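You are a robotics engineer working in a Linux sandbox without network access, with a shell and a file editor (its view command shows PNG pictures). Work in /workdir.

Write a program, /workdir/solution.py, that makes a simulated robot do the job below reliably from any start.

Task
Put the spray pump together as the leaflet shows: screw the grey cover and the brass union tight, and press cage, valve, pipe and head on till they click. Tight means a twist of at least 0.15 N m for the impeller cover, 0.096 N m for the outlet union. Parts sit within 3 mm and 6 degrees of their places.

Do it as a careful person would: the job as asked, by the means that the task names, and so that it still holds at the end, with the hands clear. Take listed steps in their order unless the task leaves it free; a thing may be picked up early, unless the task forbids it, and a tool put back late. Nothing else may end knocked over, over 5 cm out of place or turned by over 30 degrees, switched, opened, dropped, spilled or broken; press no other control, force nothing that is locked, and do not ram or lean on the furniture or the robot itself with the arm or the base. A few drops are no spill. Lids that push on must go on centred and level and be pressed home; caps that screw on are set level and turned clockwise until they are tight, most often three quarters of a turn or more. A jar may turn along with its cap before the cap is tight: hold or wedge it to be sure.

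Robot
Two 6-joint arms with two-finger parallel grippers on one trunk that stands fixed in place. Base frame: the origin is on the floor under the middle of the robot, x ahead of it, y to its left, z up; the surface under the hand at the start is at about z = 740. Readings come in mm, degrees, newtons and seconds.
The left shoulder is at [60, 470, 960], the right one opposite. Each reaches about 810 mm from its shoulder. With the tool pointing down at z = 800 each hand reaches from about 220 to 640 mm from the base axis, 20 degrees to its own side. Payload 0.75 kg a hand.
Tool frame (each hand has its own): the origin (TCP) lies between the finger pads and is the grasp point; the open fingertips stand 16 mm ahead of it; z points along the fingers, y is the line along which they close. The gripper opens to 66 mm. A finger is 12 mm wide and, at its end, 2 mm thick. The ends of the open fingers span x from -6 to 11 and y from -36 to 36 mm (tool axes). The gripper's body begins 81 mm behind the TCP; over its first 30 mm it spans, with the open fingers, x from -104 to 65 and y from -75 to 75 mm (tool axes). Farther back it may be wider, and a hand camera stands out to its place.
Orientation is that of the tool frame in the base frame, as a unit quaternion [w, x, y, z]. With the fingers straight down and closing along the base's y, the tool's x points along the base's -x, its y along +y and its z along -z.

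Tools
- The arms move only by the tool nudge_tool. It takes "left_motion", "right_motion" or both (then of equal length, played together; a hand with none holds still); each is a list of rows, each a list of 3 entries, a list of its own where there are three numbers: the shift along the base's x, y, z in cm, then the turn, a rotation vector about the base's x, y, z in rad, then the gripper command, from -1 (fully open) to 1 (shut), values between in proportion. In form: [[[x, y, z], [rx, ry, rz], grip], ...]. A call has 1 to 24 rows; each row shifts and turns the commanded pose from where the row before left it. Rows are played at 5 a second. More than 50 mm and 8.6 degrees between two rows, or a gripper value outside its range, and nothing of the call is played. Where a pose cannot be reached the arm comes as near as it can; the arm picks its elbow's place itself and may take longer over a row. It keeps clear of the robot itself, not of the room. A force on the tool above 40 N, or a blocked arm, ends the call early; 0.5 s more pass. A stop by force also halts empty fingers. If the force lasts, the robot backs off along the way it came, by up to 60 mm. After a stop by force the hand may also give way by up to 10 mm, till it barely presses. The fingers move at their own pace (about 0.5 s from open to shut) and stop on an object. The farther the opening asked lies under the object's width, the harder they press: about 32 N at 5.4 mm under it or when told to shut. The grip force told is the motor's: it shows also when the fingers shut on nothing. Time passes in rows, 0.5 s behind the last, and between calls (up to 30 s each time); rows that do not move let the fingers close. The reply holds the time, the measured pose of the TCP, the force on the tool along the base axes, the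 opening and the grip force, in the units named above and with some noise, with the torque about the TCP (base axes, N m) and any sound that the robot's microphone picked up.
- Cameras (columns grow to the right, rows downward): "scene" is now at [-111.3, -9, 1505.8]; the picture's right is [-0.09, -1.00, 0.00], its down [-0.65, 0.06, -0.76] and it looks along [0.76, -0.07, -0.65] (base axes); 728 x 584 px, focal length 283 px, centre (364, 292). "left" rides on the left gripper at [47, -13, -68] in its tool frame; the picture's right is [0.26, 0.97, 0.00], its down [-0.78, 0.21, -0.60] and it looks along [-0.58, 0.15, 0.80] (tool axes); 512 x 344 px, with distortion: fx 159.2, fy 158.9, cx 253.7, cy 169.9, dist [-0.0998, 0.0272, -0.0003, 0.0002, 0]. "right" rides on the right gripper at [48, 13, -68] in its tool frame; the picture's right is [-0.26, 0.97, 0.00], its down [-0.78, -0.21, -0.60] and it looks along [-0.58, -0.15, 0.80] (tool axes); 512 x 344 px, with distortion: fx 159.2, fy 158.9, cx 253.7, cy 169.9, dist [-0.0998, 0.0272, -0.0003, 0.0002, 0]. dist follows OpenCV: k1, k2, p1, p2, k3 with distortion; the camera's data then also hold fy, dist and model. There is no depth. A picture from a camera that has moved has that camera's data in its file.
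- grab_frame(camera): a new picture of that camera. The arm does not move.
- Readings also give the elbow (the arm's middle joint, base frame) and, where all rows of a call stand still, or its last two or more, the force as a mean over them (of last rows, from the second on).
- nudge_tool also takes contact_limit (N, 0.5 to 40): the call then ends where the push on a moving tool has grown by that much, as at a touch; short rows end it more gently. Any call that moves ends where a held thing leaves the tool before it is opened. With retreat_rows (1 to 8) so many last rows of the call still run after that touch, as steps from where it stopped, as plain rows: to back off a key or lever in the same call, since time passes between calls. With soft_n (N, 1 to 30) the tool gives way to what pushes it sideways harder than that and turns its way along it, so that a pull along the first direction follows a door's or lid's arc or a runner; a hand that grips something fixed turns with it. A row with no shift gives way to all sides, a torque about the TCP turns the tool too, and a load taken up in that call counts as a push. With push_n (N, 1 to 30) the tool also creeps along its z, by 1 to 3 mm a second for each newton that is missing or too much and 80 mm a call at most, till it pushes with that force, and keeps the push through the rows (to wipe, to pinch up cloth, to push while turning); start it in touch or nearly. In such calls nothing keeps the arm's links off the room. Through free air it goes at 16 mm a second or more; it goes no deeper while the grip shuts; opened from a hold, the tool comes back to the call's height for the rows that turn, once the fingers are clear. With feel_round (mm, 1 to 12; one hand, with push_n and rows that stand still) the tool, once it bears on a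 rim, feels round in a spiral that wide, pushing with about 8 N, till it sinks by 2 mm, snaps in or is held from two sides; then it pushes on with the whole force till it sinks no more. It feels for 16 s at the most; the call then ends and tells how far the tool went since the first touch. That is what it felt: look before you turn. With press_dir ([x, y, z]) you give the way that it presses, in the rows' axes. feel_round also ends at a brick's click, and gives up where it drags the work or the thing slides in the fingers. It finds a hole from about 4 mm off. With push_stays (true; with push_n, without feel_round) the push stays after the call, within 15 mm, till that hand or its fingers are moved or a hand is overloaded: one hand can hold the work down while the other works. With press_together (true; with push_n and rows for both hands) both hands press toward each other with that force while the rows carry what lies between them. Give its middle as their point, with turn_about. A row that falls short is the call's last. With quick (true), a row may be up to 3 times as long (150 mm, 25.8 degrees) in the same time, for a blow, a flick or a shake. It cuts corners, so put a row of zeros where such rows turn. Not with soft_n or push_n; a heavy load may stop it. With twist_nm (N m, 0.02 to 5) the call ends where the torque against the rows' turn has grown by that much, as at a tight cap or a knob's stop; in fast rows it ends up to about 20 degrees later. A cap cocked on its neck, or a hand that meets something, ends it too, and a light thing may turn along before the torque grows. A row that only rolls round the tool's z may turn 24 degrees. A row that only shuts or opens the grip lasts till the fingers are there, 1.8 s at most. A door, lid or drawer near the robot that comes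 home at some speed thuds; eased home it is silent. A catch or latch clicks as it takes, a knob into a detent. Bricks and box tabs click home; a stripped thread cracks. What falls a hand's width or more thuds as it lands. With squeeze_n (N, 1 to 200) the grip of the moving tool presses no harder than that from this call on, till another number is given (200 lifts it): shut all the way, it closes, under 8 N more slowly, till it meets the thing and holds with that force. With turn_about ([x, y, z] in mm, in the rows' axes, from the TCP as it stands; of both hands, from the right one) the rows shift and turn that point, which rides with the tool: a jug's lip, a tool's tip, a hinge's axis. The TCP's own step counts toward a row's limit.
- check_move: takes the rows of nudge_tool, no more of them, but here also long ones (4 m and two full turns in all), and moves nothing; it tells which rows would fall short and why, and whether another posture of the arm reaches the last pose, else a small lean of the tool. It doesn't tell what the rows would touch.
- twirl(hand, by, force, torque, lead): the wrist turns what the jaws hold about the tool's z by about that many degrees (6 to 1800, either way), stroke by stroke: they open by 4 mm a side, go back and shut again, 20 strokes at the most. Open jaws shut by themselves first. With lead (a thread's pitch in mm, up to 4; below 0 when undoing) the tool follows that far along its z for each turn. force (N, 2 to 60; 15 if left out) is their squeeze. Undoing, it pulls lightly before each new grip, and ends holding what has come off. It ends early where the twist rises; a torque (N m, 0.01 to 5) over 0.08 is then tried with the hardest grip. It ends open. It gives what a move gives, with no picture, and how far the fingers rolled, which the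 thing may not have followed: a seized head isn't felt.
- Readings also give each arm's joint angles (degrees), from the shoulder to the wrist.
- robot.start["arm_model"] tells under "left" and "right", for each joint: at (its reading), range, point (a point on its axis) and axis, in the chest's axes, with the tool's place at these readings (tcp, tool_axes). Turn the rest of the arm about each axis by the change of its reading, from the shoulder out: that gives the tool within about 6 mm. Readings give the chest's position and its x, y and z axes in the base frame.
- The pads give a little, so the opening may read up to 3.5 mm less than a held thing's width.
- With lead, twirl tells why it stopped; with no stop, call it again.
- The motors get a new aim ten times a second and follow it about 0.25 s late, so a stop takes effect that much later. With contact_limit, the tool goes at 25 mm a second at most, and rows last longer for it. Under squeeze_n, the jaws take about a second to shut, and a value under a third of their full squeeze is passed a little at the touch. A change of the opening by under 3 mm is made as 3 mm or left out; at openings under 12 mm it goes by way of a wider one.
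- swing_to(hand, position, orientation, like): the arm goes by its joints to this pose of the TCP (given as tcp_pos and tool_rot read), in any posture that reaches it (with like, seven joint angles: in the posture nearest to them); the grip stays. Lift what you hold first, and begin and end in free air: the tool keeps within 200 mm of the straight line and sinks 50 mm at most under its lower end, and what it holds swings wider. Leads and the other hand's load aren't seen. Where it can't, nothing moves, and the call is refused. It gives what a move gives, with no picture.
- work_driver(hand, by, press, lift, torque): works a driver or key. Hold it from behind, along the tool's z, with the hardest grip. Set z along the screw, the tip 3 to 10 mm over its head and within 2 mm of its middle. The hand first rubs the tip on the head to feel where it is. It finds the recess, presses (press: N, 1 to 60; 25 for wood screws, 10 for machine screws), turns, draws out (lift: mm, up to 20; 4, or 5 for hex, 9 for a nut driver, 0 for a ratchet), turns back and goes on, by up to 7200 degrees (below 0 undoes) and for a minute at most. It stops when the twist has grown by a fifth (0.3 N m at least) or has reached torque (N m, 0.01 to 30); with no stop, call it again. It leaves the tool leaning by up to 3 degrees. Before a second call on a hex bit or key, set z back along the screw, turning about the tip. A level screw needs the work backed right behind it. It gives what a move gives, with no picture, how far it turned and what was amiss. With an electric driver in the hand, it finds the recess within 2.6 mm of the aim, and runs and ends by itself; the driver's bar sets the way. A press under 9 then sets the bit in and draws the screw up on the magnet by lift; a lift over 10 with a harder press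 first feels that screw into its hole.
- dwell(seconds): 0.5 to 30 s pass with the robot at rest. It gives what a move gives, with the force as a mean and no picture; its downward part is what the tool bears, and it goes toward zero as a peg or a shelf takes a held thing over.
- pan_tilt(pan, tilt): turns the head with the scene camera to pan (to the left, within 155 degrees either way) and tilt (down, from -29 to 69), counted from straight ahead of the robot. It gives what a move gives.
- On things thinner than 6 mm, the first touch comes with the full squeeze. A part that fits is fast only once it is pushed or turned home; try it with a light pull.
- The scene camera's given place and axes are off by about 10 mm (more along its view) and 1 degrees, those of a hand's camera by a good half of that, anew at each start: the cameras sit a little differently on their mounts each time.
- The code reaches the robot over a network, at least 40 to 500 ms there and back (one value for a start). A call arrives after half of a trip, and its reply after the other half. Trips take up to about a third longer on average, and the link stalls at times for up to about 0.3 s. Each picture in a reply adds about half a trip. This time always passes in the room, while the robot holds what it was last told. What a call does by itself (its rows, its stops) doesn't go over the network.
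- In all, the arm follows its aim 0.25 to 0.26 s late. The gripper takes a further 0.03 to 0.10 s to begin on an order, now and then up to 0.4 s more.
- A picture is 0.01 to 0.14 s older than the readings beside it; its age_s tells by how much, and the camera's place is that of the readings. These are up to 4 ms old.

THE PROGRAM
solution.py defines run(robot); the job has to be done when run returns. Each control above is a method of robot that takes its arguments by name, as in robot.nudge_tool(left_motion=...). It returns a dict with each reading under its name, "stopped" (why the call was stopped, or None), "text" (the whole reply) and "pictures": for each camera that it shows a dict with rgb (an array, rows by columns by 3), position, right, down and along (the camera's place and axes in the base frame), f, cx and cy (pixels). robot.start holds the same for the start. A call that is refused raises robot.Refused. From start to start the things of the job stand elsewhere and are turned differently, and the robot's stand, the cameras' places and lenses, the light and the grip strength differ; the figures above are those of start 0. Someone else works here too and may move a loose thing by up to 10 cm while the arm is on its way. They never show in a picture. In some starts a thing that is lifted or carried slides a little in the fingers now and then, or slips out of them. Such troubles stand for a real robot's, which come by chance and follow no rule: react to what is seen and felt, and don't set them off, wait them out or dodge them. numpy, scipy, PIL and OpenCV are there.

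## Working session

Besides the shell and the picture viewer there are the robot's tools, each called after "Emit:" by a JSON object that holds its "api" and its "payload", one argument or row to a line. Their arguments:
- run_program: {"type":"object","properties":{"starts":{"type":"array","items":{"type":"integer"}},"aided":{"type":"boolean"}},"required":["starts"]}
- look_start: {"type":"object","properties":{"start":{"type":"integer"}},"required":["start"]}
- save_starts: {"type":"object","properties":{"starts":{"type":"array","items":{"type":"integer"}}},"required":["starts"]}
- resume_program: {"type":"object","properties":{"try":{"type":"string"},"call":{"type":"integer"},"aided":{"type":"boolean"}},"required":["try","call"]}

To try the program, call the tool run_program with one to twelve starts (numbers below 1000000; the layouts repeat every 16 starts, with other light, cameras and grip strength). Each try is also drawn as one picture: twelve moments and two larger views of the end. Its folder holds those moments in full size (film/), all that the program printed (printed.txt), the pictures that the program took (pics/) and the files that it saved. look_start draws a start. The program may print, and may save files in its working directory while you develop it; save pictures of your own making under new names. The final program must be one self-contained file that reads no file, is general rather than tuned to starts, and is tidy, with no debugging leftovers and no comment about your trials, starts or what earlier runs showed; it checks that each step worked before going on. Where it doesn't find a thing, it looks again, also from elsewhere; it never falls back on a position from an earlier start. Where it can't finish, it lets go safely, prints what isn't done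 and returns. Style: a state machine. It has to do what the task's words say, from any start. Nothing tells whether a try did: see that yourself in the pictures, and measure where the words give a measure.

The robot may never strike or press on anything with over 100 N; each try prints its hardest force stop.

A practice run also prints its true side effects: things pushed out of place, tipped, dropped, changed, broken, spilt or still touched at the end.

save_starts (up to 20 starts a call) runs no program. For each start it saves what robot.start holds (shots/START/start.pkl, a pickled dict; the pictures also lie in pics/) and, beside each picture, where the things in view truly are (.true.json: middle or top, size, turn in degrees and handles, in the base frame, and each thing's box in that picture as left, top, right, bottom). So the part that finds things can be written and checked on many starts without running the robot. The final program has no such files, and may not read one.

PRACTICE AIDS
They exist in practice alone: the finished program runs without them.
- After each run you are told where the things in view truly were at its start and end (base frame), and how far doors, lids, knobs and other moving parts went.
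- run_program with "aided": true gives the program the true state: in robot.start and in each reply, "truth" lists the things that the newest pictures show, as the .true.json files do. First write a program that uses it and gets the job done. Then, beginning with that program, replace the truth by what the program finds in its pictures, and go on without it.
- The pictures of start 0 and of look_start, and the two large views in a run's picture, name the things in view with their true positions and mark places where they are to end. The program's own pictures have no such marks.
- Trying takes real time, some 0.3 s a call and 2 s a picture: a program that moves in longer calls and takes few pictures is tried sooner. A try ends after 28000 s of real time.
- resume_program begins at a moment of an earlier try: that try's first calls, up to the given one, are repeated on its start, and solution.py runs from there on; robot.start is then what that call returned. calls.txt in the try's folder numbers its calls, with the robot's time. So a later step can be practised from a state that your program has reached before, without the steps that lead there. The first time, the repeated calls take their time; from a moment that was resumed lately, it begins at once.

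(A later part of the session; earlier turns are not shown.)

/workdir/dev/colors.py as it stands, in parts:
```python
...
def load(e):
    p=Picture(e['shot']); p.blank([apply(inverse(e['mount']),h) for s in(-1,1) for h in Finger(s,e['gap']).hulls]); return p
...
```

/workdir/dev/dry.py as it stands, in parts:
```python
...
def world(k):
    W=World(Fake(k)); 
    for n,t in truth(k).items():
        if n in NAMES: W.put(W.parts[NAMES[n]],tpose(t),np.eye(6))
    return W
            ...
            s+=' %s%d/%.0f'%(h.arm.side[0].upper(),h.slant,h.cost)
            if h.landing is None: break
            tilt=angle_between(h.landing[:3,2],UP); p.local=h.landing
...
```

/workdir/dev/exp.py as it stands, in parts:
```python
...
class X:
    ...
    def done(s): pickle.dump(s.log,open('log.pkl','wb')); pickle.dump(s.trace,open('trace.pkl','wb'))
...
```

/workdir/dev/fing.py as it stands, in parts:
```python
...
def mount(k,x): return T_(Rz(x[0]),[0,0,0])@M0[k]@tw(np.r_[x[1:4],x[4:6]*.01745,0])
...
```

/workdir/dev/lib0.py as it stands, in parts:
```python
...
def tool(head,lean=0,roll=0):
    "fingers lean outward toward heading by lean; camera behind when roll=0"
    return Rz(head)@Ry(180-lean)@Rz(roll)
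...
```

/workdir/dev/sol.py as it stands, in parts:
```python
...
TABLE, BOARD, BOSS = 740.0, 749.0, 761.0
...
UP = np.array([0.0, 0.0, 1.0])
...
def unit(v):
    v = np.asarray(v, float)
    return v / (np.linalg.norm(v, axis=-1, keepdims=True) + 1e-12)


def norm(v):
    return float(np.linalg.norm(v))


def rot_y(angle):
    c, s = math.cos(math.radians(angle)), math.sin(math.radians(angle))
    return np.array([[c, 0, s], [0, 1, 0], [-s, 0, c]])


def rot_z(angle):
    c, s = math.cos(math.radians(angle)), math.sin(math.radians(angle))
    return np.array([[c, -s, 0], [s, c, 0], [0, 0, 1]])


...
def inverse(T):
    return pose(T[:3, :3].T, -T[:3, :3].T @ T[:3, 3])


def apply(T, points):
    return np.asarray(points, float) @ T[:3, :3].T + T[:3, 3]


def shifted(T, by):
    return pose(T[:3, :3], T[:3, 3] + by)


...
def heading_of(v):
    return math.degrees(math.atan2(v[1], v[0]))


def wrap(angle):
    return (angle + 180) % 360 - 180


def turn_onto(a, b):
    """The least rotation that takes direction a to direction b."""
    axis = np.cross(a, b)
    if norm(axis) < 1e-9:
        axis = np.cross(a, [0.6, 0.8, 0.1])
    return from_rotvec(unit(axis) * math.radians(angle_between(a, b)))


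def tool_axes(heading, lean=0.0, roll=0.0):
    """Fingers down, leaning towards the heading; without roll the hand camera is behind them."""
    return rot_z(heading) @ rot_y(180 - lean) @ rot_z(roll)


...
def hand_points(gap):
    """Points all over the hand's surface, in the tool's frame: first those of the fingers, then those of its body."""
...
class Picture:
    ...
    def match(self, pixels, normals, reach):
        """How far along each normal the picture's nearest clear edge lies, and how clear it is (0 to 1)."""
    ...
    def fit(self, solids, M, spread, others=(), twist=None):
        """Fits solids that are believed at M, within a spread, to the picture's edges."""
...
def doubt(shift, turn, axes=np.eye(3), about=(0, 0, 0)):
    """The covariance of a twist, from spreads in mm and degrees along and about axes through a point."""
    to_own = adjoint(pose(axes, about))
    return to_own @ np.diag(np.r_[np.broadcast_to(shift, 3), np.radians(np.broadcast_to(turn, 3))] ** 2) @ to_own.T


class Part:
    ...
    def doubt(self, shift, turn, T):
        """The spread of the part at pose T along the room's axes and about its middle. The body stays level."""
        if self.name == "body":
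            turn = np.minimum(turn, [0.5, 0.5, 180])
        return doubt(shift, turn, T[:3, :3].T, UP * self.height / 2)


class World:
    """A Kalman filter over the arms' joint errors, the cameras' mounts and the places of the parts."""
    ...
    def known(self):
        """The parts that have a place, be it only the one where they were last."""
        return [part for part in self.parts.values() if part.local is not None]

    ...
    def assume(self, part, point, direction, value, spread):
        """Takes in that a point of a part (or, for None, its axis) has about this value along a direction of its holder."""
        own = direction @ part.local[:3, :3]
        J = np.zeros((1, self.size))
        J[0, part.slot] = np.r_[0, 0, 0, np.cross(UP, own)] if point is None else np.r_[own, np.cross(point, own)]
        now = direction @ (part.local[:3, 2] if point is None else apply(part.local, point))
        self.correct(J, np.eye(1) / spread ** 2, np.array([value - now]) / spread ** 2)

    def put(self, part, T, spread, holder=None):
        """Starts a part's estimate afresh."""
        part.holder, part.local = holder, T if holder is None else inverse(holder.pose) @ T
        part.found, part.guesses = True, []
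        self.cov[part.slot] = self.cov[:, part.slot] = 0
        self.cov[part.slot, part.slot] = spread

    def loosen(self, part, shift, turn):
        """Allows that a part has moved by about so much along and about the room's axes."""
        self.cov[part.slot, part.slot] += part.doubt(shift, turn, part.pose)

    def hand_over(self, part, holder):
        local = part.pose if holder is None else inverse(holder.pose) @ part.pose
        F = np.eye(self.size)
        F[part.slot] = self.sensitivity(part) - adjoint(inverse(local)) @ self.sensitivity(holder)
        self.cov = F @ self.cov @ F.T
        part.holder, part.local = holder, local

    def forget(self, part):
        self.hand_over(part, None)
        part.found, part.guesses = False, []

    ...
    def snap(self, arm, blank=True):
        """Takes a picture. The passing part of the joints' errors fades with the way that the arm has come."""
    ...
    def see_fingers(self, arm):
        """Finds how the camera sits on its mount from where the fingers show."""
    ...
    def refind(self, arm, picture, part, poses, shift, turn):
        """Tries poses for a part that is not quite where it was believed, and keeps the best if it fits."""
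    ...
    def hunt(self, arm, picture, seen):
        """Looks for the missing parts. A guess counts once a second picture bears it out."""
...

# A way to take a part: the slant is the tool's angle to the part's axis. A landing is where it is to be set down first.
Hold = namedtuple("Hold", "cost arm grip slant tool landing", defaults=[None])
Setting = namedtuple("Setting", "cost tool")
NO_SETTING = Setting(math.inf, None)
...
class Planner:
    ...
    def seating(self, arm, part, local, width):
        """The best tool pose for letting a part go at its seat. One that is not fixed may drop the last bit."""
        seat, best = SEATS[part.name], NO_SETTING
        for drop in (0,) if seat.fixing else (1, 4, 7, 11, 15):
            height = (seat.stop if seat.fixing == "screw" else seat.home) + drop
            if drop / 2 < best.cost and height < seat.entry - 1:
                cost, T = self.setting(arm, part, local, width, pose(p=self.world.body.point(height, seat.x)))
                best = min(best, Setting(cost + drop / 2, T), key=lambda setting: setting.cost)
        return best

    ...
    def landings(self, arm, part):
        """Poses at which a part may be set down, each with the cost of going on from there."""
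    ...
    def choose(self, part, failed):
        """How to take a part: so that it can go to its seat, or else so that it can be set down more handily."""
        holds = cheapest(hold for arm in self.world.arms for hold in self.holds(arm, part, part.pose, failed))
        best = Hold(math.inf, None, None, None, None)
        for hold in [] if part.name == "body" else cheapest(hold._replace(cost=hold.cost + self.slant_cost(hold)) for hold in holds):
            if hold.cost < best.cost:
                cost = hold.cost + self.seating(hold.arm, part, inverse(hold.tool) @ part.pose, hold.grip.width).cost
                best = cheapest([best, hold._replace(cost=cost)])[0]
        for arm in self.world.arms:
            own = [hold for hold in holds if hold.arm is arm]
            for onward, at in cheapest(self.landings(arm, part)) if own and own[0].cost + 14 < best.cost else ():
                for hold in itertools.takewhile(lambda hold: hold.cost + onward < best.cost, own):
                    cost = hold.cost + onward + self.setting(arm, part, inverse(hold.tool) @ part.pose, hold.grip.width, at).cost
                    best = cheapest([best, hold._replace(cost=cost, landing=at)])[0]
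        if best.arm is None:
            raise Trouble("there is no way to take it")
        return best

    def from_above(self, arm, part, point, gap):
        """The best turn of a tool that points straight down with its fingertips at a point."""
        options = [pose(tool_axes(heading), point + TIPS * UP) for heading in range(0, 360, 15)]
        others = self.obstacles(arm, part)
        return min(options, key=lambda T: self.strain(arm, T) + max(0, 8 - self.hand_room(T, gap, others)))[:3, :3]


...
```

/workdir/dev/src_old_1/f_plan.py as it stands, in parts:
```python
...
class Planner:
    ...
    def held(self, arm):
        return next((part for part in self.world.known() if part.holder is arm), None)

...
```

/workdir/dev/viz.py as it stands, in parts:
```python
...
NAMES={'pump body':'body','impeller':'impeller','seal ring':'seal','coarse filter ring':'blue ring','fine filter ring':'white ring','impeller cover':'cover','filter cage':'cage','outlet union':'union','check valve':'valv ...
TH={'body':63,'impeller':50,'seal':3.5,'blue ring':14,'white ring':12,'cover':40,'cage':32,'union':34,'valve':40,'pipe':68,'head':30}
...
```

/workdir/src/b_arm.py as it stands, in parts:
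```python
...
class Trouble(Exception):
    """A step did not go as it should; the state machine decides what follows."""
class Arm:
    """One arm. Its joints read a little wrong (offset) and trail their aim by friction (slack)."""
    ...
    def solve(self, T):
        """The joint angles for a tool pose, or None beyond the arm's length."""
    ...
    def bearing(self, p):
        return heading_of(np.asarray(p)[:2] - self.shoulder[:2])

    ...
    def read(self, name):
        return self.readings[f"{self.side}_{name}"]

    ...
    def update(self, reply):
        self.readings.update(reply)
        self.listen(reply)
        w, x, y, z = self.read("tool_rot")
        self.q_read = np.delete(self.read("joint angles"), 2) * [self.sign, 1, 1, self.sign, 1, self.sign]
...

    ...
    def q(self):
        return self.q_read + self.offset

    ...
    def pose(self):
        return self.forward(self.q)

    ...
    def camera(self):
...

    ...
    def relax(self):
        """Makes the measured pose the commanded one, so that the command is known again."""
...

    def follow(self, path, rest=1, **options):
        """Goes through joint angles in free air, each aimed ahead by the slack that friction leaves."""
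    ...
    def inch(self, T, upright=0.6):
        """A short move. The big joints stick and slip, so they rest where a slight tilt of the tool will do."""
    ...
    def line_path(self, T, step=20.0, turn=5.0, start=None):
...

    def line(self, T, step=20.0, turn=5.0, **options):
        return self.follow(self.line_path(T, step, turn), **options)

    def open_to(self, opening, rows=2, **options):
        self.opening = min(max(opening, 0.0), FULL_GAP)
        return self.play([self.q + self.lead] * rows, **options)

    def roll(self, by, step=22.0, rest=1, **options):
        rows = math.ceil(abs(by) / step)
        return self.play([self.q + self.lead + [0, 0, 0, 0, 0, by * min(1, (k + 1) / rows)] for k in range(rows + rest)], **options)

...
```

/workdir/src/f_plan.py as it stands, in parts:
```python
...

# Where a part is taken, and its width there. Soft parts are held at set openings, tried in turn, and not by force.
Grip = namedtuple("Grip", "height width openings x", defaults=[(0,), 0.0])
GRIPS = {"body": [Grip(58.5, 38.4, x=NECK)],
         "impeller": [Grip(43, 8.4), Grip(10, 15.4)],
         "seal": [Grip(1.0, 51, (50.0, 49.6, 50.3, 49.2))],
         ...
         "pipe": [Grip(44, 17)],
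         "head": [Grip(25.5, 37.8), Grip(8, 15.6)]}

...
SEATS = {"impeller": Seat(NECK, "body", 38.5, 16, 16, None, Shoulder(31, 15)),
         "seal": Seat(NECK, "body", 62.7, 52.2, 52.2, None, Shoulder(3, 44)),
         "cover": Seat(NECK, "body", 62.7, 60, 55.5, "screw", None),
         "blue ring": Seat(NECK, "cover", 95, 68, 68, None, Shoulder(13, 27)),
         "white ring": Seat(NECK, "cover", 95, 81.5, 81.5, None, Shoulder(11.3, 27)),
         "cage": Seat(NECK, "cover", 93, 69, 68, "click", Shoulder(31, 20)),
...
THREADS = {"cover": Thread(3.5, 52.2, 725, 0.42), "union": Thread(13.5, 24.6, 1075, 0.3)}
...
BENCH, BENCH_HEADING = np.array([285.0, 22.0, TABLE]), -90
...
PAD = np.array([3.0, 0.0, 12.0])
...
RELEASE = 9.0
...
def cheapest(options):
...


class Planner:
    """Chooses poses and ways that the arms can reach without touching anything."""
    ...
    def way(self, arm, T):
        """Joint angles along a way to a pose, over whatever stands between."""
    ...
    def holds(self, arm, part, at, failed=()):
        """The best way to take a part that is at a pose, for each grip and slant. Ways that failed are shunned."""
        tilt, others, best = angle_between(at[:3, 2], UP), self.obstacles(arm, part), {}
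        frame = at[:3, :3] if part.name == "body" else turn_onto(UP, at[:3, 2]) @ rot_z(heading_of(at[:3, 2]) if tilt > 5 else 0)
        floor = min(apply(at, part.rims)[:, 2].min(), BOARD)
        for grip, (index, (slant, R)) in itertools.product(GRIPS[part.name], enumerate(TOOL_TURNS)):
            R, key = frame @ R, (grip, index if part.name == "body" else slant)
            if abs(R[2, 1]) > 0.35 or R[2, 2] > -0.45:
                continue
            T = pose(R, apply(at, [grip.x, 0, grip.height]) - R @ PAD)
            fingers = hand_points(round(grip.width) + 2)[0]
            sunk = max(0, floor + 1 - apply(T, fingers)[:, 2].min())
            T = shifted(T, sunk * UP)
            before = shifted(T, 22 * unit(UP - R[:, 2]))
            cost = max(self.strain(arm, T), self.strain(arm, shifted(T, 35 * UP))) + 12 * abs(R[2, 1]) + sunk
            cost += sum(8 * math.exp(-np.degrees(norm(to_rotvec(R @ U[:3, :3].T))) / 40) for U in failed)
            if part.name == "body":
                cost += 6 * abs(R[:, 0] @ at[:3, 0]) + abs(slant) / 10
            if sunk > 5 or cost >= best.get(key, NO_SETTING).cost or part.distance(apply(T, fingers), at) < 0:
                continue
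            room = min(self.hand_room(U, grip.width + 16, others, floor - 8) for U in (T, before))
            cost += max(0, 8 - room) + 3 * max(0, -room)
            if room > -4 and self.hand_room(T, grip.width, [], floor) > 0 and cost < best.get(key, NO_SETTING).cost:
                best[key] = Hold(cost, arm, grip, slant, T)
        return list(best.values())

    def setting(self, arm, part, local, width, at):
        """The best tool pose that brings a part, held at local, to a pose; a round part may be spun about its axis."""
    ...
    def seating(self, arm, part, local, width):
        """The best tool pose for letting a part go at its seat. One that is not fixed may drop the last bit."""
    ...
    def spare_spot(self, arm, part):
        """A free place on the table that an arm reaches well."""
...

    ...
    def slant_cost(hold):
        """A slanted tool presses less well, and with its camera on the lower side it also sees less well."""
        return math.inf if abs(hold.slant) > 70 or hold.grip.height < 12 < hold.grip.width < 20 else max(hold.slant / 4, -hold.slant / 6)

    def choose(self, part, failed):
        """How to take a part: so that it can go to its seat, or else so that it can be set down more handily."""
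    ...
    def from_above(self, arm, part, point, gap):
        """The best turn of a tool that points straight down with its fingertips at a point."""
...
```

```bash
cd /workdir; python3 - <<'E'
def sub(f,a,b,n=1):
    s=open(f).read(); assert s.count(a)>=1,(f,a); open(f,'w').write(s.replace(a,b) if n==0 else s.replace(a,b,n))
f='/workdir/src/f_plan.py'
sub(f,"""        return math.inf if abs(hold.slant) > 70 or hold.grip.height < 12 < hold.grip.width < 20 else max(hold.slant / 4, -hold.slant / 6)
""","""        return (hold.slant / (12 if hold.slant > 0 else 14)) ** 2 if abs(hold.slant) <= 70 and hold.grip.seats else math.inf
""")
sub(f,'''# Where a part is taken, and its width there. Soft parts are held at set openings, tried in turn, and not by force.
Grip = namedtuple("Grip", "height width openings x", defaults=[(0,), 0.0])''','''# Where a part is taken, and its width there. Soft parts are held at set openings, tried in turn, and not by force.
# Some grips only serve to turn a part over.
Grip = namedtuple("Grip", "height width openings x seats", defaults=[(0,), 0.0, True])''')
sub(f,"Grip(10, 15.4)]","Grip(10, 15.4, seats=False)]")
sub(f,"Grip(8, 15.6)]","Grip(8, 15.6, seats=False)]")
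sub(f,"cost += 6 * abs(R[:, 0] @ at[:3, 0]) + abs(slant) / 10","cost += 6 * abs(R[:, 0] @ at[:3, 0]) + (slant / 11) ** 2")
sub(f,"""            cost += max(0, 8 - room) + 3 * max(0, -room)
""","""            cost += max(0, 8 - room) + 3 * max(0, -room) + max(0, BOSS + 7 - apply(T, hand_points(FULL_GAP)[1])[:, 2].min()) / 2
""")
E
cat > src/g_skills.py <<'E'


# ------------------------------------------------------------------ skills

class Hands:
    """Moves that are steered by what the hand cameras see and the joints feel."""

    def __init__(self, robot):
        self.world = World(robot)
        self.plan = Planner(self.world)
        self.body, self.busy = self.world.body, set(self.world.arms)

    # getting about

    def move(self, arm, path):
        stopped = arm.follow(path)
        if stopped:
            raise Trouble(f"the {arm.side} arm was stopped ({stopped})")

    def travel(self, arm, T):
        """Takes an arm to a pose, once the other is out of its way."""
        for other in self.busy - {arm}:
            self.park(other)
        self.busy.add(arm)
        self.move(arm, self.plan.way(arm, T))

    def park(self, arm):
        arm.opening = FULL_GAP
        self.move(arm, self.plan.way(arm, pose(tool_axes(arm.sign * 15), [400, -arm.sign * 400, 950])))
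        self.busy.discard(arm)

    def withdraw(self, arm, by=40):
        """Draws the hand back from what is between its fingers."""
        self.move(arm, arm.line_path(shifted(arm.pose, by * unit(1.5 * UP - arm.pose[:3, 2])), step=7))

    def steer(self, arm, goal, within, *parts, tries=3):
        """Looks and corrects until the tool is at the pose that goal() gives. Returns the parts that were seen."""
        def is_there(factor):
            return norm((arm.pose[:3, 3] - goal()[:3, 3]) * [1, 1, 0.3]) < within * factor

        seen = set()
        for _ in range(tries):
            seen.update(self.look(arm, *parts))
            if is_there(1):
                break
            for _ in range(4):
                if arm.inch(goal()) or is_there(0.8):
                    break
        return seen

    def approach(self, arm, T, step=5.0, within=1.3):
        """Closes in on a pose in short steps that keep to the line. Returns whether a touch ended it."""
        back = unit(arm.pose[:3, 3] - T[:3, 3])
        back, stalls = UP if back[2] > 0.9 or norm(arm.pose[:3, 3] - T[:3, 3]) < 8 else back, 0

        def left():
            return (arm.pose[:3, 3] - T[:3, 3]) @ back

        for _ in range(40):
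            before = left()
            if before < 1:
                break
            stride = min(step, max(2, before / 2))
            stopped = arm.inch(shifted(T, back * (before - stride)), upright=1.5)
            stalls = stalls + 1 if before - left() < 0.3 * stride else 0
            if stopped or arm.push > 9 or (stalls > 1 and arm.push > 4):
                return True
            for _ in range(2):
                on_line = shifted(T, back * left())
                if norm(arm.pose[:3, 3] - on_line[:3, 3]) > within:
                    arm.inch(on_line)
        return False

    # looking

    def look(self, arm, *first, hunt=False):
        """Takes a picture and returns the parts that it shows where they are believed to be."""
        picture, eye = self.world.snap(arm), arm.camera[:3, 3]
        near = [part for part in self.world.known() if part not in first and norm(part.middle - eye) < 330]
        near.sort(key=lambda part: norm(part.middle - eye))
        seen = [part for part in [*first, *near] if part.found and self.world.see(arm, picture, part)]
        for part in first:
            if part.found and part not in seen and self.world.refind(arm, picture, part, *self.mishaps(arm, part)):
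                seen.append(part)
        if hunt:
            self.world.hunt(arm, picture, seen)
        return seen

    def mishaps(self, arm, part):
        """Poses that a part may have got into unnoticed, and the spreads in mm and degrees about each."""
        if part is self.body and part.holder is None:
            return [part.pose @ pose(rot_z(turn)) for turn in range(-40, 41, 10)], [7, 7, 1], 5
        if part.holder is arm:
            pad = arm.pose @ pose(p=PAD)
            return [pad @ pose(rot_y(swing)) @ inverse(pad) @ part.pose for swing in (0, -15, 15, -32, 32, -50, 50)], 3.5, 7
        if part.holder is self.body:
            seat = SEATS[part.name]
            heights = {seat.home, seat.stop, seat.entry}
            upright = [pose(p=[seat.x, 0, height]) for height in heights]
            askew = [pose(rot_z(heading) @ rot_y(18), [seat.x, 0, seat.entry - 2]) for heading in range(0, 360, 60)]
            return [self.body.pose @ T for T in upright + askew], 2.5, 6
        return [part.pose], 5, 6

    def scan(self, point, distance, count, slope=0):
        """Brings the camera that suits best to views of a point, one after the other, and yields its arm."""
        choices = [(arm, self.plan.views(arm, point, distance, count, slope)) for arm in self.world.arms]
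        choices = [(np.mean([view.cost for view in views]) + norm(point - arm.shoulder) / 100 - 2 * (arm in self.busy), arm, views)
                   for arm, views in choices if views]
        for _, arm, views in cheapest(choices)[:1]:
            for view in views:
                arm.opening = FULL_GAP
                self.travel(arm, view.tool)
                yield arm

    def find(self, part, point, distance, count):
        """Looks about a point until a missing part is found."""
        for arm in self.scan(point, distance, count):
            self.look(arm, hunt=True)
            if part.found:
                break
        return part.found

    def inspect(self, part):
        """Looks from the side at a part that was left on the body. Returns whether it was seen there."""
        sightings = 0
        for arm in self.scan(part.point(part.height * 0.7), 150, 3, slope=20 if part.name == "impeller" else 50):
            sightings += part in self.look(arm, self.body, part)
            if sightings == 2:
                break
        return sightings > 0

    # taking and letting go

    def take(self, part, hold, opening):
        """Closes the fingers on a part. The tool's pose follows the part's estimate on the way."""
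        arm, grip, axis = hold.arm, hold.grip, part.axis
        offset = hold.tool[:3, 3] - part.point(grip.height, grip.x)

        def goal(back=0.0):
            turn = turn_onto(axis, part.axis)
            T = pose(turn @ hold.tool[:3, :3], part.point(grip.height, grip.x) + turn @ offset)
            return shifted(T, back * unit(UP - T[:3, 2]))

        arm.opening = min(grip.width + 16, FULL_GAP)
        self.travel(arm, goal(45))
        seen = set(self.look(arm, part))
        self.move(arm, arm.line_path(goal(22), step=8))
        if part not in seen | self.steer(arm, lambda: goal(22), 2.0, part, tries=2):
            raise Trouble("it is no longer where it was")
        self.approach(arm, goal())
        self.steer(arm, goal, 1.3, part, tries=2)
        arm.open_to(opening, rows=4)
        self.world.loosen(part, [2, 2, 0.7], 4)
        self.world.hand_over(part, arm)
        self.world.assume(part, np.array([grip.x, 0, grip.height]), np.eye(3)[1], 0, 0.5)
        self.world.assume(part, None, np.eye(3)[1], 0, 1 / part.height)
        for other in self.world.known():
            if other.holder is None:
                self.world.loosen(other, [0.7, 0.7, 0], 0.5)
        self.look(arm, part)

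    def check_hold(self, arm, grip, *others):
        """Makes sure that the part is still in the hand, and sees how it sits there."""
        part = self.world.held(arm)
        self.world.loosen(part, 0.7, 2)
        seen = self.look(arm, part, *others)
        firm = grip.openings == (0,) and abs(arm.gap - grip.width) < 4
        if arm.gap < grip.width / 2 or not (firm or part in seen):
            raise Trouble("it is not in the hand")
        return seen

    def let_go(self, arm, holder=None):
        part = self.world.held(arm)
        self.world.hand_over(part, holder)
        arm.open_to(arm.gap + RELEASE + 1, rows=3)
        self.world.loosen(part, [2, 2, 3], 4)
        self.withdraw(arm)

    def set_down(self, arm, grip, at):
        """Sets the held part down at a pose on the table."""
        part = self.world.held(arm)
        T = self.plan.setting(arm, part, part.local, grip.width, at).tool
        if T is None:
            T = pose(arm.pose[:3, :3], arm.pose[:3, 3] + (at[:3, 3] - part.pose[:3, 3]) * [1, 1, 0])
        T = shifted(T, (TABLE - apply(T @ part.local, part.rims)[:, 2].min()) * UP)
        self.travel(arm, shifted(T, 45 * UP))
        self.check_hold(arm, grip)
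        T = shifted(T, (TABLE - apply(T @ part.local, part.rims)[:, 2].min()) * UP)
        self.move(arm, arm.line_path(shifted(T, 10 * UP), step=6))
        self.approach(arm, shifted(T, -UP), step=3, within=4)
        self.let_go(arm)

    # fitting

    def station(self, part):
        """The point of a part's seat at the height of the body's foot, in line with the part that leads it."""
        seat = SEATS[part.name]
        point = self.body.point(0, seat.x)
        if seat.on != "body":
            leader = self.world.parts[seat.on]
            point[:2] = leader.point(leader.height)[:2]
        return point

    def standing(self, part):
        """How far a part's foot is off its seat's axis, and how high it is."""
        foot = part.pose[:3, 3] - self.station(part)
        return norm(foot[:2]), foot[2]

    def insert(self, arm, grip):
        """Lowers the held part into its seat, as far as it goes by itself."""
        part = self.world.held(arm)
        seat = SEATS[part.name]
        T = self.plan.seating(arm, part, part.local, grip.width).tool
        if T is None:
            raise Trouble("it sits badly in the hand")
        last = (T @ part.local)[2, 3] - self.station(part)[2]
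        marks = [self.body] + [self.world.parts[seat.on]] * (seat.on != "body")
        top = max(seat.entry, self.body.height, marks[-1].point(marks[-1].height)[2] - TABLE)

        def goal(height, aside=np.zeros(3)):
            R = turn_onto(T[:3, :3] @ part.local[:3, 2], UP) @ T[:3, :3]
            return pose(R, self.station(part) + aside + height * UP - R @ part.local[:3, 3])

        self.travel(arm, goal(top + 28))
        if self.body not in self.check_hold(arm, grip, self.body):
            raise Trouble("the body is not to be seen")
        self.move(arm, arm.line_path(goal(top + 9), step=6))
        self.steer(arm, lambda: goal(top + 7), 1.5, part, *marks, tries=2)
        inside = max(seat.stop - 1, seat.entry - 4.5)
        for aside in [np.zeros(3)] * 2 + [1.3 * rot_z(heading)[:, 0] for heading in (0, 180, 90, 270)]:
            self.approach(arm, goal(seat.entry + 2.5, aside), step=4)
            self.steer(arm, lambda: goal(seat.entry + 2.5, aside), 0.7, part, *marks)
            touched = self.approach(arm, goal(inside, aside), step=2, within=0.8)
            self.check_hold(arm, grip, *marks)
            off, height = self.standing(part)
            is_low = height < seat.entry - 2 or (seat.stop > seat.entry - 4 and height < seat.entry + 1)
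            if is_low and off < 2.5 and part.tilt < 10:
                break
            self.ease(arm, part.middle, touched)
            self.move(arm, arm.line_path(goal(seat.entry + 8), step=4))
        else:
            raise Trouble("it does not go in")
        if not touched:
            self.approach(arm, goal(max(last, seat.stop - 1)), step=4, within=2)

    def ease(self, arm, point, pressing=True):
        if pressing:
            arm.press(0, point)

    def press(self, arm, point, forces, travel):
        """Presses harder and harder at a point that rides with the tool, until something clicks or gives too far."""
        own, start = apply(inverse(arm.pose), point), point
        for force in forces:
            if arm.clicked or start[2] - point[2] > travel + 4 or norm((start - point)[:2]) > 7:
                break
            stopped = arm.press(force, point)
            point = apply(arm.pose, own)
            if stopped:
                break
        arm.press(0, point)

    def reach_down(self, arm, part, height, opening, roll=None):
        """Brings the open fingertips straight down to a height on a part that stands on the body; gives that goal."""
        R = self.plan.from_above(arm, part, part.point(height), opening)
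        if roll is not None:
            R = R @ rot_z(roll - arm.solve(pose(R, part.point(height) + TIPS * UP))[5])

        def goal(above=0.0):
            return pose(R, part.point(height) + (TIPS + above) * UP)

        clear = part.height - height
        arm.opening = opening
        self.travel(arm, goal(clear + 30))
        self.look(arm, self.body, part)
        self.move(arm, arm.line_path(goal(clear + 8), step=6))
        self.steer(arm, lambda: goal(clear + 6), 1.0, self.body, part)
        self.approach(arm, goal(), step=4)
        return goal

    def nearest_arm(self, point):
        return min(self.world.arms, key=lambda arm: norm(point - arm.shoulder))

    def push_down(self, part, forces):
        """Presses a part down with the fingertips on its shoulder. Returns whether it clicked."""
        seat, arm = SEATS[part.name], self.nearest_arm(part.middle)
        arm.clicked = False
        self.reach_down(arm, part, seat.shoulder.height - 1, seat.shoulder.opening)
        self.press(arm, arm.pose[:3, 3] - TIPS * UP, forces, self.standing(part)[1] - seat.home + 2)
        self.world.loosen(part, [1, 1, 4], 3)
        self.withdraw(arm)
        return arm.clicked

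    def screw(self, part):
        """Turns a part clockwise, stroke by stroke, until it is tight. Returns the turn and the twist at its end."""
        thread, arm = THREADS[part.name], self.nearest_arm(part.middle)
        opening, turned, twist = min(thread.width + 9 + 5 * (part.name == "cover"), FULL_GAP), 0.0, 0.0
        goal = self.reach_down(arm, part, thread.height, opening, roll=-160)
        while twist < thread.twist and turned < thread.turn + 500:
            arm.roll(-160 - arm.q_read[5])
            self.steer(arm, goal, 1.0, self.body, part)
            arm.open_to(0)
            if abs(arm.gap - thread.width) > 4:
                arm.open_to(opening)
                raise Trouble("the fingers do not close on it")
            arm.press(10, part.middle)
            start = arm.q[5]
            if arm.roll(300, 12, twist_nm=0.16):
                twist = self.tighten(arm, part, thread.twist)
            turned += arm.q[5] - start
            arm.press(0, part.middle)
            arm.open_to(opening)
            sunk = (arm.q[5] - start) / thread.turn * (SEATS[part.name].stop - SEATS[part.name].home)
            part.local = shifted(part.local, -UP * min(sunk, max(0, part.local[2, 3] - SEATS[part.name].home)))
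            self.world.loosen(part, [0.3, 0.3, 1], 1)
            self.world.loosen(self.body, [2, 2, 0], 2.5)
        self.withdraw(arm)
        return turned, twist

    def tighten(self, arm, part, wanted):
        """Turns on slowly while the body is pressed to the table, and returns the twist that was reached."""
        arm.press(16, part.middle)
        twists = [0.0]
        while min(twists[-2:]) < wanted and max(twists) < wanted + 0.12 and len(twists) < 18 and arm.q_read[5] < 168:
            arm.roll(3 if twists[-1] < wanted else 1, 2)
            twists.append(arm.read("moment")[2])
        return max(twists)
E
cat > src/h_job.py <<'E'


# ------------------------------------------------------------------ the job

SURVEY = [(560, -280), (560, -80), (560, 100), (560, 270)]
OUTSKIRTS = [(x, y) for x in (300, 470, 660) for y in (-450, -270, -90, 90, 270, 420)]
FIRM_PUSHES = (6, 10, 14, 18, 22, 26, 30, 34, 37)


class Job:
    """The state machine. Each state is a method that returns the next state, or None at the end."""

    def __init__(self, robot):
        self.robot, self.hands = robot, Hands(robot)
        self.world, self.plan, self.body = self.hands.world, self.hands.plan, self.hands.body
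        self.steps = [self.body] + [self.world.parts[name] for name in SEATS]
        self.fastened, self.done = set(), set()
        self.part, self.hold, self.failed_holds = self.body, None, []
        self.rounds = self.pushes = self.turned = 0

    def run(self):
        state = self.prepare
        while state is not None:
            try:
                state = state()
            except (Trouble, self.robot.Refused) as trouble:
                print(f"{self.part.name}: {trouble}")
                self.rounds += 1
                state = None if state == self.finish else self.finish if self.rounds > 16 else self.recover
        left = [part.name for part in self.steps[1:] if part not in self.done]
        print("Not done: " + ", ".join(left) if left else "The pump is put together.")

    def prepare(self):
        """Parks the arms and finds how their cameras sit."""
        for arm in self.world.arms:
            arm.relax()
            self.hands.park(arm)
            sightings = 0
            for opening in (66, 42, 54, 30):
                if sightings < 2:
                    arm.open_to(opening, rows=3)
                    sightings += self.world.see_fingers(arm)
        return self.survey

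    def survey(self):
        """Looks over the table for all the parts."""
        for x, y in SURVEY:
            for arm in self.hands.scan(np.array([x, y, BOARD]), 235, 2):
                self.hands.look(arm, hunt=True)
        return self.next_step

    def next_step(self):
        self.part = next((part for part in self.steps if part not in self.done), None)
        if self.part is None:
            self.part = self.body
            return self.finish
        self.failed_holds, self.rounds, self.pushes, self.turned = [], 0, 0, 0
        return self.locate

    def locate(self):
        """Finds the part afresh: where it was left or last seen, where it was glimpsed, and then all over the table."""
        part = self.part
        self.rounds += 1
        if self.rounds > 16:
            return self.finish
        if part.holder is self.body and self.hands.inspect(part):
            return self.assess
        self.fastened.discard(part)
        return self.assess if self.search(part) else self.finish

    def search(self, part):
        distance = 230 if part is self.body else 165
        last = np.array([*SURVEY[1], BOARD]) if part.local is None else part.middle
        if part.local is not None:
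            self.world.forget(part)
            last[2] = min(last[2], TABLE + part.height)
            if self.hands.find(part, last, distance, 3):
                return True
        followed = [last]
        for spot_xy in [last[:2], *sorted(SURVEY + OUTSKIRTS, key=lambda xy: norm(last[:2] - xy))]:
            for guess in sorted(part.guesses, key=lambda guess: -guess.merit)[:2]:
                point = apply(guess.pose, UP * part.height / 2)
                if all(norm(point - other) > 30 for other in followed):
                    followed.append(point)
                    if self.hands.find(part, point, distance, 3):
                        return True
            if self.hands.find(part, np.array([*spot_xy, BOARD]), 235, 2):
                return part is self.body or self.hands.find(part, part.middle, distance, 1)
        return False

    def assess(self):
        """Decides from the part's place what it still needs."""
        part = self.part
        if part is self.body:
            heading = wrap(heading_of(part.pose[:3, 0]) - BENCH_HEADING)
            return self.accept if norm(part.point(0, NECK) - BENCH) < 30 and abs(heading) < 28 else self.fetch
        seat = SEATS[part.name]
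        off, height = self.hands.standing(part)
        if off > 4.5 or part.tilt > 14 or not seat.home - 5 < height < seat.entry + 2:
            self.fastened.discard(part)
            return self.fetch
        if part.holder is None:
            self.world.hand_over(part, self.body)
        if height < seat.home + (3.5 if part in self.fastened else 2.5) and (seat.fixing is None or part in self.fastened):
            return self.accept
        if seat.fixing == "screw":
            return self.screw
        return self.push if self.pushes < 2 else self.fetch

    def accept(self):
        part = self.part
        self.done.add(part)
        if part is not self.body:
            seat = SEATS[part.name]
            self.world.put(part, self.body.pose @ pose(p=[seat.x, 0, seat.home]), doubt([0.4, 0.4, 0.7], 0.7), self.body)
        return self.next_step

    def fetch(self):
        """Takes the part and lifts it clear."""
        part, self.pushes = self.part, 0
        self.world.hand_over(part, None)
        self.hold = hold = self.plan.choose(part, self.failed_holds)
        opening = hold.grip.openings[len(self.failed_holds) % len(hold.grip.openings)]
        self.failed_holds.append(hold.tool[:3, :3])
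        self.hands.take(part, hold, opening)
        self.hands.move(hold.arm, hold.arm.line_path(shifted(hold.arm.pose, (55 if part is self.body else 40) * UP), step=6))
        self.hands.check_hold(hold.arm, hold.grip)
        self.failed_holds.pop()
        return self.insert if hold.landing is None else self.set_down

    def set_down(self):
        self.hands.set_down(self.hold.arm, self.hold.grip, self.hold.landing)
        return self.locate

    def insert(self):
        """Brings the part into its seat. One that clicks is pressed home before it is let go."""
        part, arm, seat = self.part, self.hold.arm, SEATS[self.part.name]
        arm.clicked = False
        self.hands.insert(arm, self.hold.grip)
        if seat.fixing:
            self.hands.press(arm, part.middle, FIRM_PUSHES if seat.fixing == "click" else (6,), seat.stop - seat.home + 3)
            self.world.loosen(self.body, [1.5, 1.5, 0], 1.5)
        if seat.fixing == "click" and arm.clicked:
            self.fastened.add(part)
        self.hands.let_go(arm, self.body)
        height = seat.stop if seat.fixing and part not in self.fastened else seat.home
        self.world.put(part, pose(p=self.hands.station(part) + height * UP), doubt([1, 1, 2.5], 3), self.body)
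        return self.locate

    def screw(self):
        thread = THREADS[self.part.name]
        turned, twist = self.hands.screw(self.part)
        self.turned += turned
        print(f"{self.part.name}: turned by {self.turned:.0f} degrees to a twist of {twist:.2f} N m")
        if twist >= thread.twist:
            self.fastened.add(self.part)
        return self.locate

    def push(self):
        """Presses on a part that stands too high or has not clicked."""
        clicks = SEATS[self.part.name].fixing == "click"
        self.pushes += 1
        if self.hands.push_down(self.part, FIRM_PUSHES + (44,) * (self.pushes - 1) if clicks else (4, 7)) and clicks:
            self.fastened.add(self.part)
        return self.locate

    def recover(self):
        """Frees the hands after trouble; a part that is still held is set down."""
        for arm in self.world.arms:
            part = self.world.held(arm)
            if part is not None:
                self.failed_holds.append(self.hold.tool[:3, :3])
                try:
                    self.hands.move(arm, arm.line_path(shifted(arm.pose, 30 * UP), step=6))
                    self.hands.check_hold(arm, self.hold.grip)
                    spot = self.plan.spare_spot(arm, part)
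                    self.hands.set_down(arm, self.hold.grip, pose(part.pose[:3, :3], spot))
                except Trouble:
                    self.world.forget(part)
                    arm.open_to(arm.gap + 20)
            elif arm in self.hands.busy and arm.pose[2, 3] < TABLE + 150:
                arm.open_to(max(arm.opening, arm.gap + RELEASE))
                self.hands.withdraw(arm)
        if self.part is not self.body and self.body in self.done and not self.hands.confirm_body():
            self.search(self.body)
        return self.locate if self.body.local is not None or self.part is self.body else self.survey

    def finish(self):
        for arm in self.world.arms:
            if self.world.held(arm) is not None:
                self.hands.let_go(arm)
            self.hands.park(arm)


def run(robot):
    Job(robot).run()
E
```

```text
(no output)
```

```bash
cd /workdir; python3 - <<'E'
def sub(f,a,b,n=1):
    s=open(f).read(); assert s.count(a)>=1,(f,a); open(f,'w').write(s.replace(a,b) if n==0 else s.replace(a,b,n))
def cut(f,a,b,new):
    s=open(f).read(); i=s.index(a); j=s.index(b,i+1); open(f,'w').write(s[:i]+new+s[j:])
f='/workdir/src/b_arm.py'
sub(f,"rows = math.ceil(abs(by) / step)","rows = max(1, math.ceil(abs(by) / step))")
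cut(f,"    def line(self","    def open_to","")
f='/workdir/src/f_plan.py'
sub(f,'''# A way to take a part: the slant is the tool's angle to the part's axis. A landing is where it is to be set down first.
Hold = namedtuple("Hold", "cost arm grip slant tool landing", defaults=[None])''','''# A way to take a part: the slant is the tool's angle to the part's axis. Unless it is direct, the part is set down again.
Hold = namedtuple("Hold", "cost arm grip slant tool direct", defaults=[True])''')
sub(f,"hold._replace(cost=cost, landing=at)","hold._replace(cost=cost, direct=False)")
sub(f,"    def from_above(",'''    def laying(self, arm, part, width):
        """The best tool pose for setting the held part down; failing that, it keeps its attitude."""
        spot, best = self.spare_spot(arm, part), NO_SETTING
        for onward, at in cheapest(self.landings(arm, part)):
            if onward < best.cost:
                cost, T = self.setting(arm, part, part.local, width, at)
                best = cheapest([best, Setting(onward + cost, T)])[0]
        if best.tool is None:
            turn = rot_z(arm.bearing(spot) - arm.bearing(part.middle))
            return pose(turn, spot - turn @ part.middle) @ arm.pose
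        return best.tool

    def from_above(''')
sub(f,"                best = min(best, Setting(cost + drop / 2, T), key=lambda setting: setting.cost)","                best = cheapest([best, Setting(cost + drop / 2, T)])[0]")
f='/workdir/src/g_skills.py'
cut(f,"    def set_down(","    # fitting",'''    def set_down(self, arm, grip):
        """Sets the held part down on the table, where and how it suits best."""
        part = self.world.held(arm)
        T = self.plan.laying(arm, part, grip.width)

        def goal(above):
            return shifted(T, (TABLE + above - apply(T @ part.local, part.rims)[:, 2].min()) * UP)

        self.travel(arm, goal(45))
        self.check_hold(arm, grip)
        self.move(arm, arm.line_path(goal(10), step=6))
        self.approach(arm, goal(-1), step=3, within=4)
        self.let_go(arm)

''')
sub(f,"arm.roll(-160 - arm.q_read[5])","arm.roll(-160 - arm.q[5])")
sub(f,"arm.press(16, part.middle)","arm.press(20, part.middle)")
sub(f,"            self.ease(arm, part.middle, touched)\n","            if touched:\n                arm.press(0, part.middle)\n")
cut(f,"    def ease(","    def press(","")
sub(f,"    def inspect(",'''    def confirm(self, part):
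        """Whether a part is to be seen about where it is believed to be."""
        return any(part in self.look(arm, part) for arm in self.scan(part.middle, 200, 2))

    def inspect(''')
f='/workdir/src/h_job.py'
cut(f,"    def search(","    def assess(",'''    def search(self, part):
        """Follows each lead to a part with close views. Wide views give new leads, the nearest places first."""
        last = np.array([*SURVEY[1], BOARD]) if part.local is None else part.middle
        leads, followed = [] if part.local is None else [last], []
        for count, place in enumerate([last[:2], *sorted(SURVEY + OUTSKIRTS, key=lambda place: norm(last[:2] - place)), None]):
            for lead in leads:
                if part.found or all(norm(lead - other) > 30 for other in followed):
                    followed.append(lead)
                    self.world.forget(part)
                    if self.hands.find(part, np.minimum(lead, [9e9, 9e9, TABLE + 30]), 230 if part is self.body else 165, 3):
                        return True
            for other in self.world.known() if count == 1 else ():
                if other.holder is None and other is not self.body:
                    self.world.forget(other)
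            if place is not None:
                self.hands.find(part, np.array([*place, BOARD]), 235, 2)
            guesses = sorted(part.guesses, key=lambda guess: -guess.merit)[:2]
            leads = [part.middle] if part.found else [apply(guess.pose, UP * part.height / 2) for guess in guesses]
        return False

''')
sub(f,"return self.insert if hold.landing is None else self.set_down","return self.insert if hold.direct else self.set_down")
sub(f,"self.hands.set_down(self.hold.arm, self.hold.grip, self.hold.landing)","self.hands.set_down(self.hold.arm, self.hold.grip)")
sub(f,"""        height = seat.stop if seat.fixing and part not in self.fastened else seat.home
        self.world.put(part, pose(p=self.hands.station(part) + height * UP), doubt([1, 1, 2.5], 3), self.body)
        return self.locate
""","""        self.expect_at_seat(part)
        return self.locate

    def expect_at_seat(self, part):
        seat = SEATS[part.name]
        height = seat.home if part in self.fastened else seat.stop
        self.world.put(part, pose(p=self.hands.station(part) + height * UP), doubt([1, 1, 2.5], 3), self.body)
""")
cut(f,"    def recover(","    def finish(",'''    def recover(self):
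        """Frees the hands after trouble: a part that is still held is set down. Then makes sure of the body's place."""
        part = self.part
        for arm in self.world.arms:
            if part.holder is arm:
                self.failed_holds.append(self.hold.tool[:3, :3])
                try:
                    self.hands.move(arm, arm.line_path(shifted(arm.pose, 35 * UP), step=6))
                    self.hands.check_hold(arm, self.hold.grip)
                    self.hands.set_down(arm, self.hold.grip)
                except Trouble:
                    self.world.forget(part)
                    if part is not self.body and self.hands.standing(part)[0] < 40:
                        self.expect_at_seat(part)
            if arm in self.hands.busy and arm.pose[2, 3] < TABLE + 200:
                arm.open_to(max(arm.opening, arm.gap + RELEASE))
                self.hands.withdraw(arm)
        if part is not self.body and not self.hands.confirm(self.body):
            if not self.search(self.body):
                return self.finish
            if self.done == {self.body}:
                self.done.clear()
                return self.next_step
        return self.locate

''')
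f='/workdir/src/e_world.py'
sub(f,"""        self.hand_over(part, None)
        part.found""","""        if part.holder is not None:
            self.hand_over(part, None)
        part.found""")
E
cat > dev/harness.py <<'E'
"logging wrapper round sol.Job; writes log.txt / log.pkl / trace.pkl / checkpoints in the try's folder"
import sys,pickle,os,re,time,traceback; sys.path.insert(0,'/workdir/dev')
from viz import *
import sol
class Count:
    def __init__(s,robot): s.r=robot; s.n=0; s.g=0; s.start=robot.start; s.Refused=robot.Refused; s.tr={}; s.last=None; s.eat(robot.start); s.note=None
    def eat(s,r):
        for t in r.get('truth',[]) or []:
            if t['name'] in NAMES: s.tr[NAMES[t['name']]]=dict(t,n=s.n)
    def __getattr__(s,k):
        def f(**kw):
            s.n+=1; s.g+=k=='grab_frame'; r=getattr(s.r,k)(**kw); s.eat(r); s.last=r
            x=[l for l in r['text'].split('\n') if not re.match(r'(left|right)[_ ]|time|chest|head pan|truth|\s*$',l)]
            if k!='grab_frame' and (x or r['stopped']) and s.note: s.note('    !',k,r['stopped'] or '',' | '.join(x)[:150])
            return r
        return f
def relink(J,rb):
    J.robot=J.world.robot=rb
    for a in J.world.arms: a.robot=rb
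def run(robot,resume=None,first=None):
    rb=Count(robot); log=[]; trace=[]; out=open('log.txt','w'); t0=time.process_time()
    if resume:
        J,rb.n,tr=pickle.load(open(resume,'rb')); rb.tr={**tr,**rb.tr}; relink(J,rb)
    else: J=Job(rb)
    W=J.world; H=J.hands
    def note(*a): print('[%d]'%rb.n,*a,file=out,flush=True)
    rb.note=note
    def rel(p):
        t=rb.tr.get(p.name); b=rb.tr.get('body'); s=''
        if p.local is None: return 'unknown'
        c=p.point(TH[p.name]/2)
        if p.name!='body' and W.body.local is not None and norm((c-W.body.point(0,SEATS[p.name].x))[:2])<30:
            x=SEATS[p.name].x; s='est%s/%.0f'%(c-W.body.point(TH[p.name]/2,x),p.tilt)
            if t and b: s+=' true%s/%d'%(np.array(t['centre'])-np.r_[b['centre'][:2],740+TH[p.name]/2]-rot_z(b['yaw'])[:,0]*x,t['tilt'])
        else:
            s='est%s/%.0f/%.0f'%(c.round(),p.tilt,heading_of(p.pose[:3,0] if p.name=='body' else p.axis))
            if t: s+=' true%s/%d/%d'%(np.array(t['centre']),t['tilt'],t['yaw'] if p.name=='body' else wrap(t['yaw']-90))
        return s+('(old)' if t and rb.n-t['n']>3 else '')
    def wrapm(cls,name,after=None,before=None):
        f0=getattr(cls,name)
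        def f(s,*a,**k):
            if before: before(s,*a,**k)
            r=f0(s,*a,**k)
            if after: after(r,s,*a,**k)
            return r
        f.__name__=name; setattr(cls,name,f)
    def snapped(p,s,arm,blank=True):
        log.append(dict(n=rb.n,g=rb.g,truth=rb.last.get('truth'),side=arm.side,gap=arm.gap,mount=arm.mount.copy(),q=arm.q,cam=arm.camera,fits={},parts={q.name:q.pose for q in W.known()},shot={k:v for k,v in rb.last['pictures'][arm.side].items() if k!='rgb'}))
    wrapm(World,'snap',snapped)
    def rated(r,s,pic,part,fit):
        old=log[-1]['fits'].get(part.name)
        if old is None or r>old[4]: log[-1]['fits'][part.name]=(fit.pose,fit.agreement,fit.size,fit.surprise,r)
    wrapm(World,'rating',rated)
    def fits(*ps): return ' '.join('%s %.2f/%.0f/%.1f'%(p.name[:4],*log[-1]['fits'][p.name][1:4]) for p in ps if p.name in log[-1]['fits'])
    wrapm(World,'see_fingers',lambda r,s,a: r or note('  fingers NOT seen',a.side))
    wrapm(World,'adopt',lambda r,s,arm,pic,p,*a,**k: note('  adopt',p.name,rel(p)))
    wrapm(World,'refind',lambda r,s,arm,pic,p,*a,**k: r or note('  unseen',p.name,fits(p)))
    wrapm(Planner,'choose',lambda h,s,p,f: note('  hold',h.arm.side,'slant',h.slant,'cost %.0f'%h.cost,'direct' if h.direct else 'stage',h.grip.height))
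    def inhand(p): return 'pad%s axis%s'%(apply(inverse(p.local),PAD),(p.local[:3,2]*57).round())
    wrapm(Hands,'take',lambda r,s,p,h,o: note('  took gap',h.arm.gap,'F',h.arm.push,inhand(p),fits(p)))
    wrapm(Hands,'check_hold',lambda r,s,a,g,*o: note('  held gap',a.gap,'F',a.push,rel(W.held(a)),inhand(W.held(a)),fits(W.held(a),*o)))
    wrapm(Hands,'approach',lambda r,s,a,T,**k: r and note('  touch F',np.array(a.read('wrist_force')),'short by',a.pose[:3,3]-T[:3,3]))
    wrapm(Hands,'tighten',lambda r,s,a,p,w: note('  tighten',r,'q5 %.0f'%a.q[5]))
    wrapm(Arm,'press',lambda r,a,f,at,**k: f and note('    press',f,np.array(a.read('wrist_force')),a.pose[:3,3]))
    play0=Arm.play
    def play(a,aims,**k):
        e=dict(side=a.side,who=sys._getframe(1).f_code.co_name+'<'+sys._getframe(2).f_code.co_name,c0=a.command.copy(),q0=a.q_read.copy(),droop=a.droop.copy(),t0=a.readings['time'],cmds=[q-a.offset+a.droop for q in aims[-1:]],p0=a.pose)
        r=play0(a,aims,**k); e.update(n=rb.n,q1=a.q_read.copy(),t1=a.readings['time'],p1=a.pose,F=np.array(a.read('wrist_force')),M=np.array(a.read('moment')),gap=a.gap,stop=r,goal=sys._getframe(1).f_locals.get('T')); trace.append(e); return r
    Arm.play=play
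    def state(name):
        f0=getattr(Job,name)
        def f(s):
            if name=='next_step':
                relink(J,None); W.arms[0].readings.pop('pictures',None); pickle.dump((J,rb.n,rb.tr),open('ck_%d.pkl'%rb.n,'wb')); relink(J,rb)
                pickle.dump(log,open('log.pkl','wb')); pickle.dump(trace,open('trace.pkl','wb'))
            else: note(name.upper(),J.part.name,rel(J.part) if name in('assess','recover') else 't=%.0f cpu=%.0f'%(W.arms[0].readings['time'],time.process_time()-t0))
            try: return f0(s)
            except (Trouble,rb.Refused) as e: note('TROUBLE',name,e); raise
        f.__name__=name; setattr(Job,name,f)
    for n in 'prepare survey next_step locate assess accept fetch set_down insert screw push recover finish'.split(): state(n)
    if resume: Job.prepare=first or (lambda s:s.next_step)
    try: J.run()
    except Exception: note(traceback.format_exc()); raise
    finally: pickle.dump(log,open('log.pkl','wb')); pickle.dump(trace,open('trace.pkl','wb'))
E
cat > solution.py <<'E'
import sys; sys.path.insert(0,'/workdir/dev')
import harness
def run(robot): harness.run(robot)
E
python3 dev/build.py; cd dev; sed -i 's/if h.landing is None: break/if h.direct: break\n            W.hand_over(p,None); a=h.arm; loc=inverse(h.tool)@p.pose; q0=p.local; p.holder,p.local=a,loc; land=P.laying(a,p,h.grip.width)@loc; p.holder=None/; s/h\.landing/land/g' dry.py; (python3 dry.py "range(0,8)" > /tmp/a.txt 2>&1 & python3 dry.py "range(8,16)" > /tmp/b.txt 2>&1; wait); cat /tmp/a.txt /tmp/b.txt | sed 's/| seal L0\/4 | cove L0\/0//'; python3 -m pyflakes sol.py 2>&1 | head
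```

```text
0 4s body R-20/11>0 | impe L20/9  | blue L-30/11 | whit L20/4 | cage L10/3 | unio R80/27>t90,h90 R-50/16 | valv R100/29>t90,h90 R-50/16 | pipe R20/3 | head R10/1
1 7s body R-20/18>0 | impe L20/7  | blue L50/35>t0,h103 L0/1 | whit L-30/9 | cage L20/3 | unio R110/29>t90,h90 R-50/16 | valv R-90/28>t90,h-60 R-50/16 | pipe R20/3 | head R0/0
2 3s body R10/5>0 | impe R-40/19  | blue L20/4 | whit L0/1 | cage L10/1 | unio R-40/15 | valv R-40/19 | pipe R10/3 | head R10/1
3 3s body R-20/34>10 | impe L10/4  | blue L30/14 | whit L10/2 | cage L10/1 | unio R110/30>t90,h90 R-50/16 | valv R-50/22 | pipe R20/3 | head R0/0
4 3s body R-20/14>0 | impe L10/4  | blue L-30/8 | whit L10/3 | cage L20/4 | unio R100/28>t90,h-30 R-50/16 | valv R-50/16 | pipe R20/3 | head R10/2
5 4s body R-20/20>0 | impe L20/8  | blue L20/4 | whit L10/1 | cage L10/2 | unio R80/58>t90,h90 R-50/16 | valv R-90/32>t90,h-60 R-50/16 | pipe R10/3 | head R0/0
6 5s body R-20/10>0 | impe L10/4  | blue L-30/8 | whit L-30/9 | cage L10/1 | unio R-50/28 | valv R-50/16 | pipe R20/3 | head R-130/40>t84,h120 R-20/5
7 2s body R-20/12>0 | impe L10/5  | blue L-40/21 | whit L20/4 | cage L20/3 | unio R-50/20 | valv R-50/20 | pipe R20/3 | head R10/1
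8 3s body L-60/48>0 | impe L10/4  | blue L-30/13 | whit L20/7 | cage L20/3 | unio R90/27>t90,h90 R-50/16 | valv R-50/16 | pipe R20/3 | head R0/0
9 2s body R-20/11>0 | impe L10/4  | blue L-30/17 | whit L10/3 | cage L20/3 | unio R-40/14 | valv R-50/20 | pipe R20/3 | head R0/0
10 3s body R-20/10>0 | impe L10/6  | blue L-30/8 | whit L20/4 | cage L10/1 | unio R90/28>t90,h90 R-50/16 | valv R-40/16 | pipe R20/3 | head R10/1
11 3s body L-60/53>-20 | impe L20/9  | blue L-40/21 | whit L20/8 | cage L10/1 | unio R-40/28 | valv R90/32>t90,h90 R-50/16 | pipe R20/3 | head R0/0
12 2s body R-20/12>0 | impe L20/7  | blue L-30/8 | whit L20/7 | cage L10/1 | unio R-50/17 | valv R-40/15 | pipe R20/3 | head R0/0
13 3s body R-20/21>-20 | impe L20/7 | seal L10/5 | cove L0/0 | blue L-40/22 | whit L-30/17 | cage L10/2 | unio R90/27>t90,h90 R-50/16 | valv R60/27 | pipe R10/1 | head R10/3
14 3s body R-20/39>20 | impe L20/8  | blue L-40/20 | whit L20/4 | cage L20/3 | unio R-50/24 | valv R90/28>t90,h90 R-50/16 | pipe R10/2 | head R10/1
15 4s body R-20/22>0 | impe L20/8  | blue L-30/9 | whit L10/1 | cage L10/1 | unio R-130/33>t90,h120 R-50/16 | valv R90/28>t90,h90 R-50/16 | pipe R20/3 | head R0/0
python3.13: No module named pyflakes
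```

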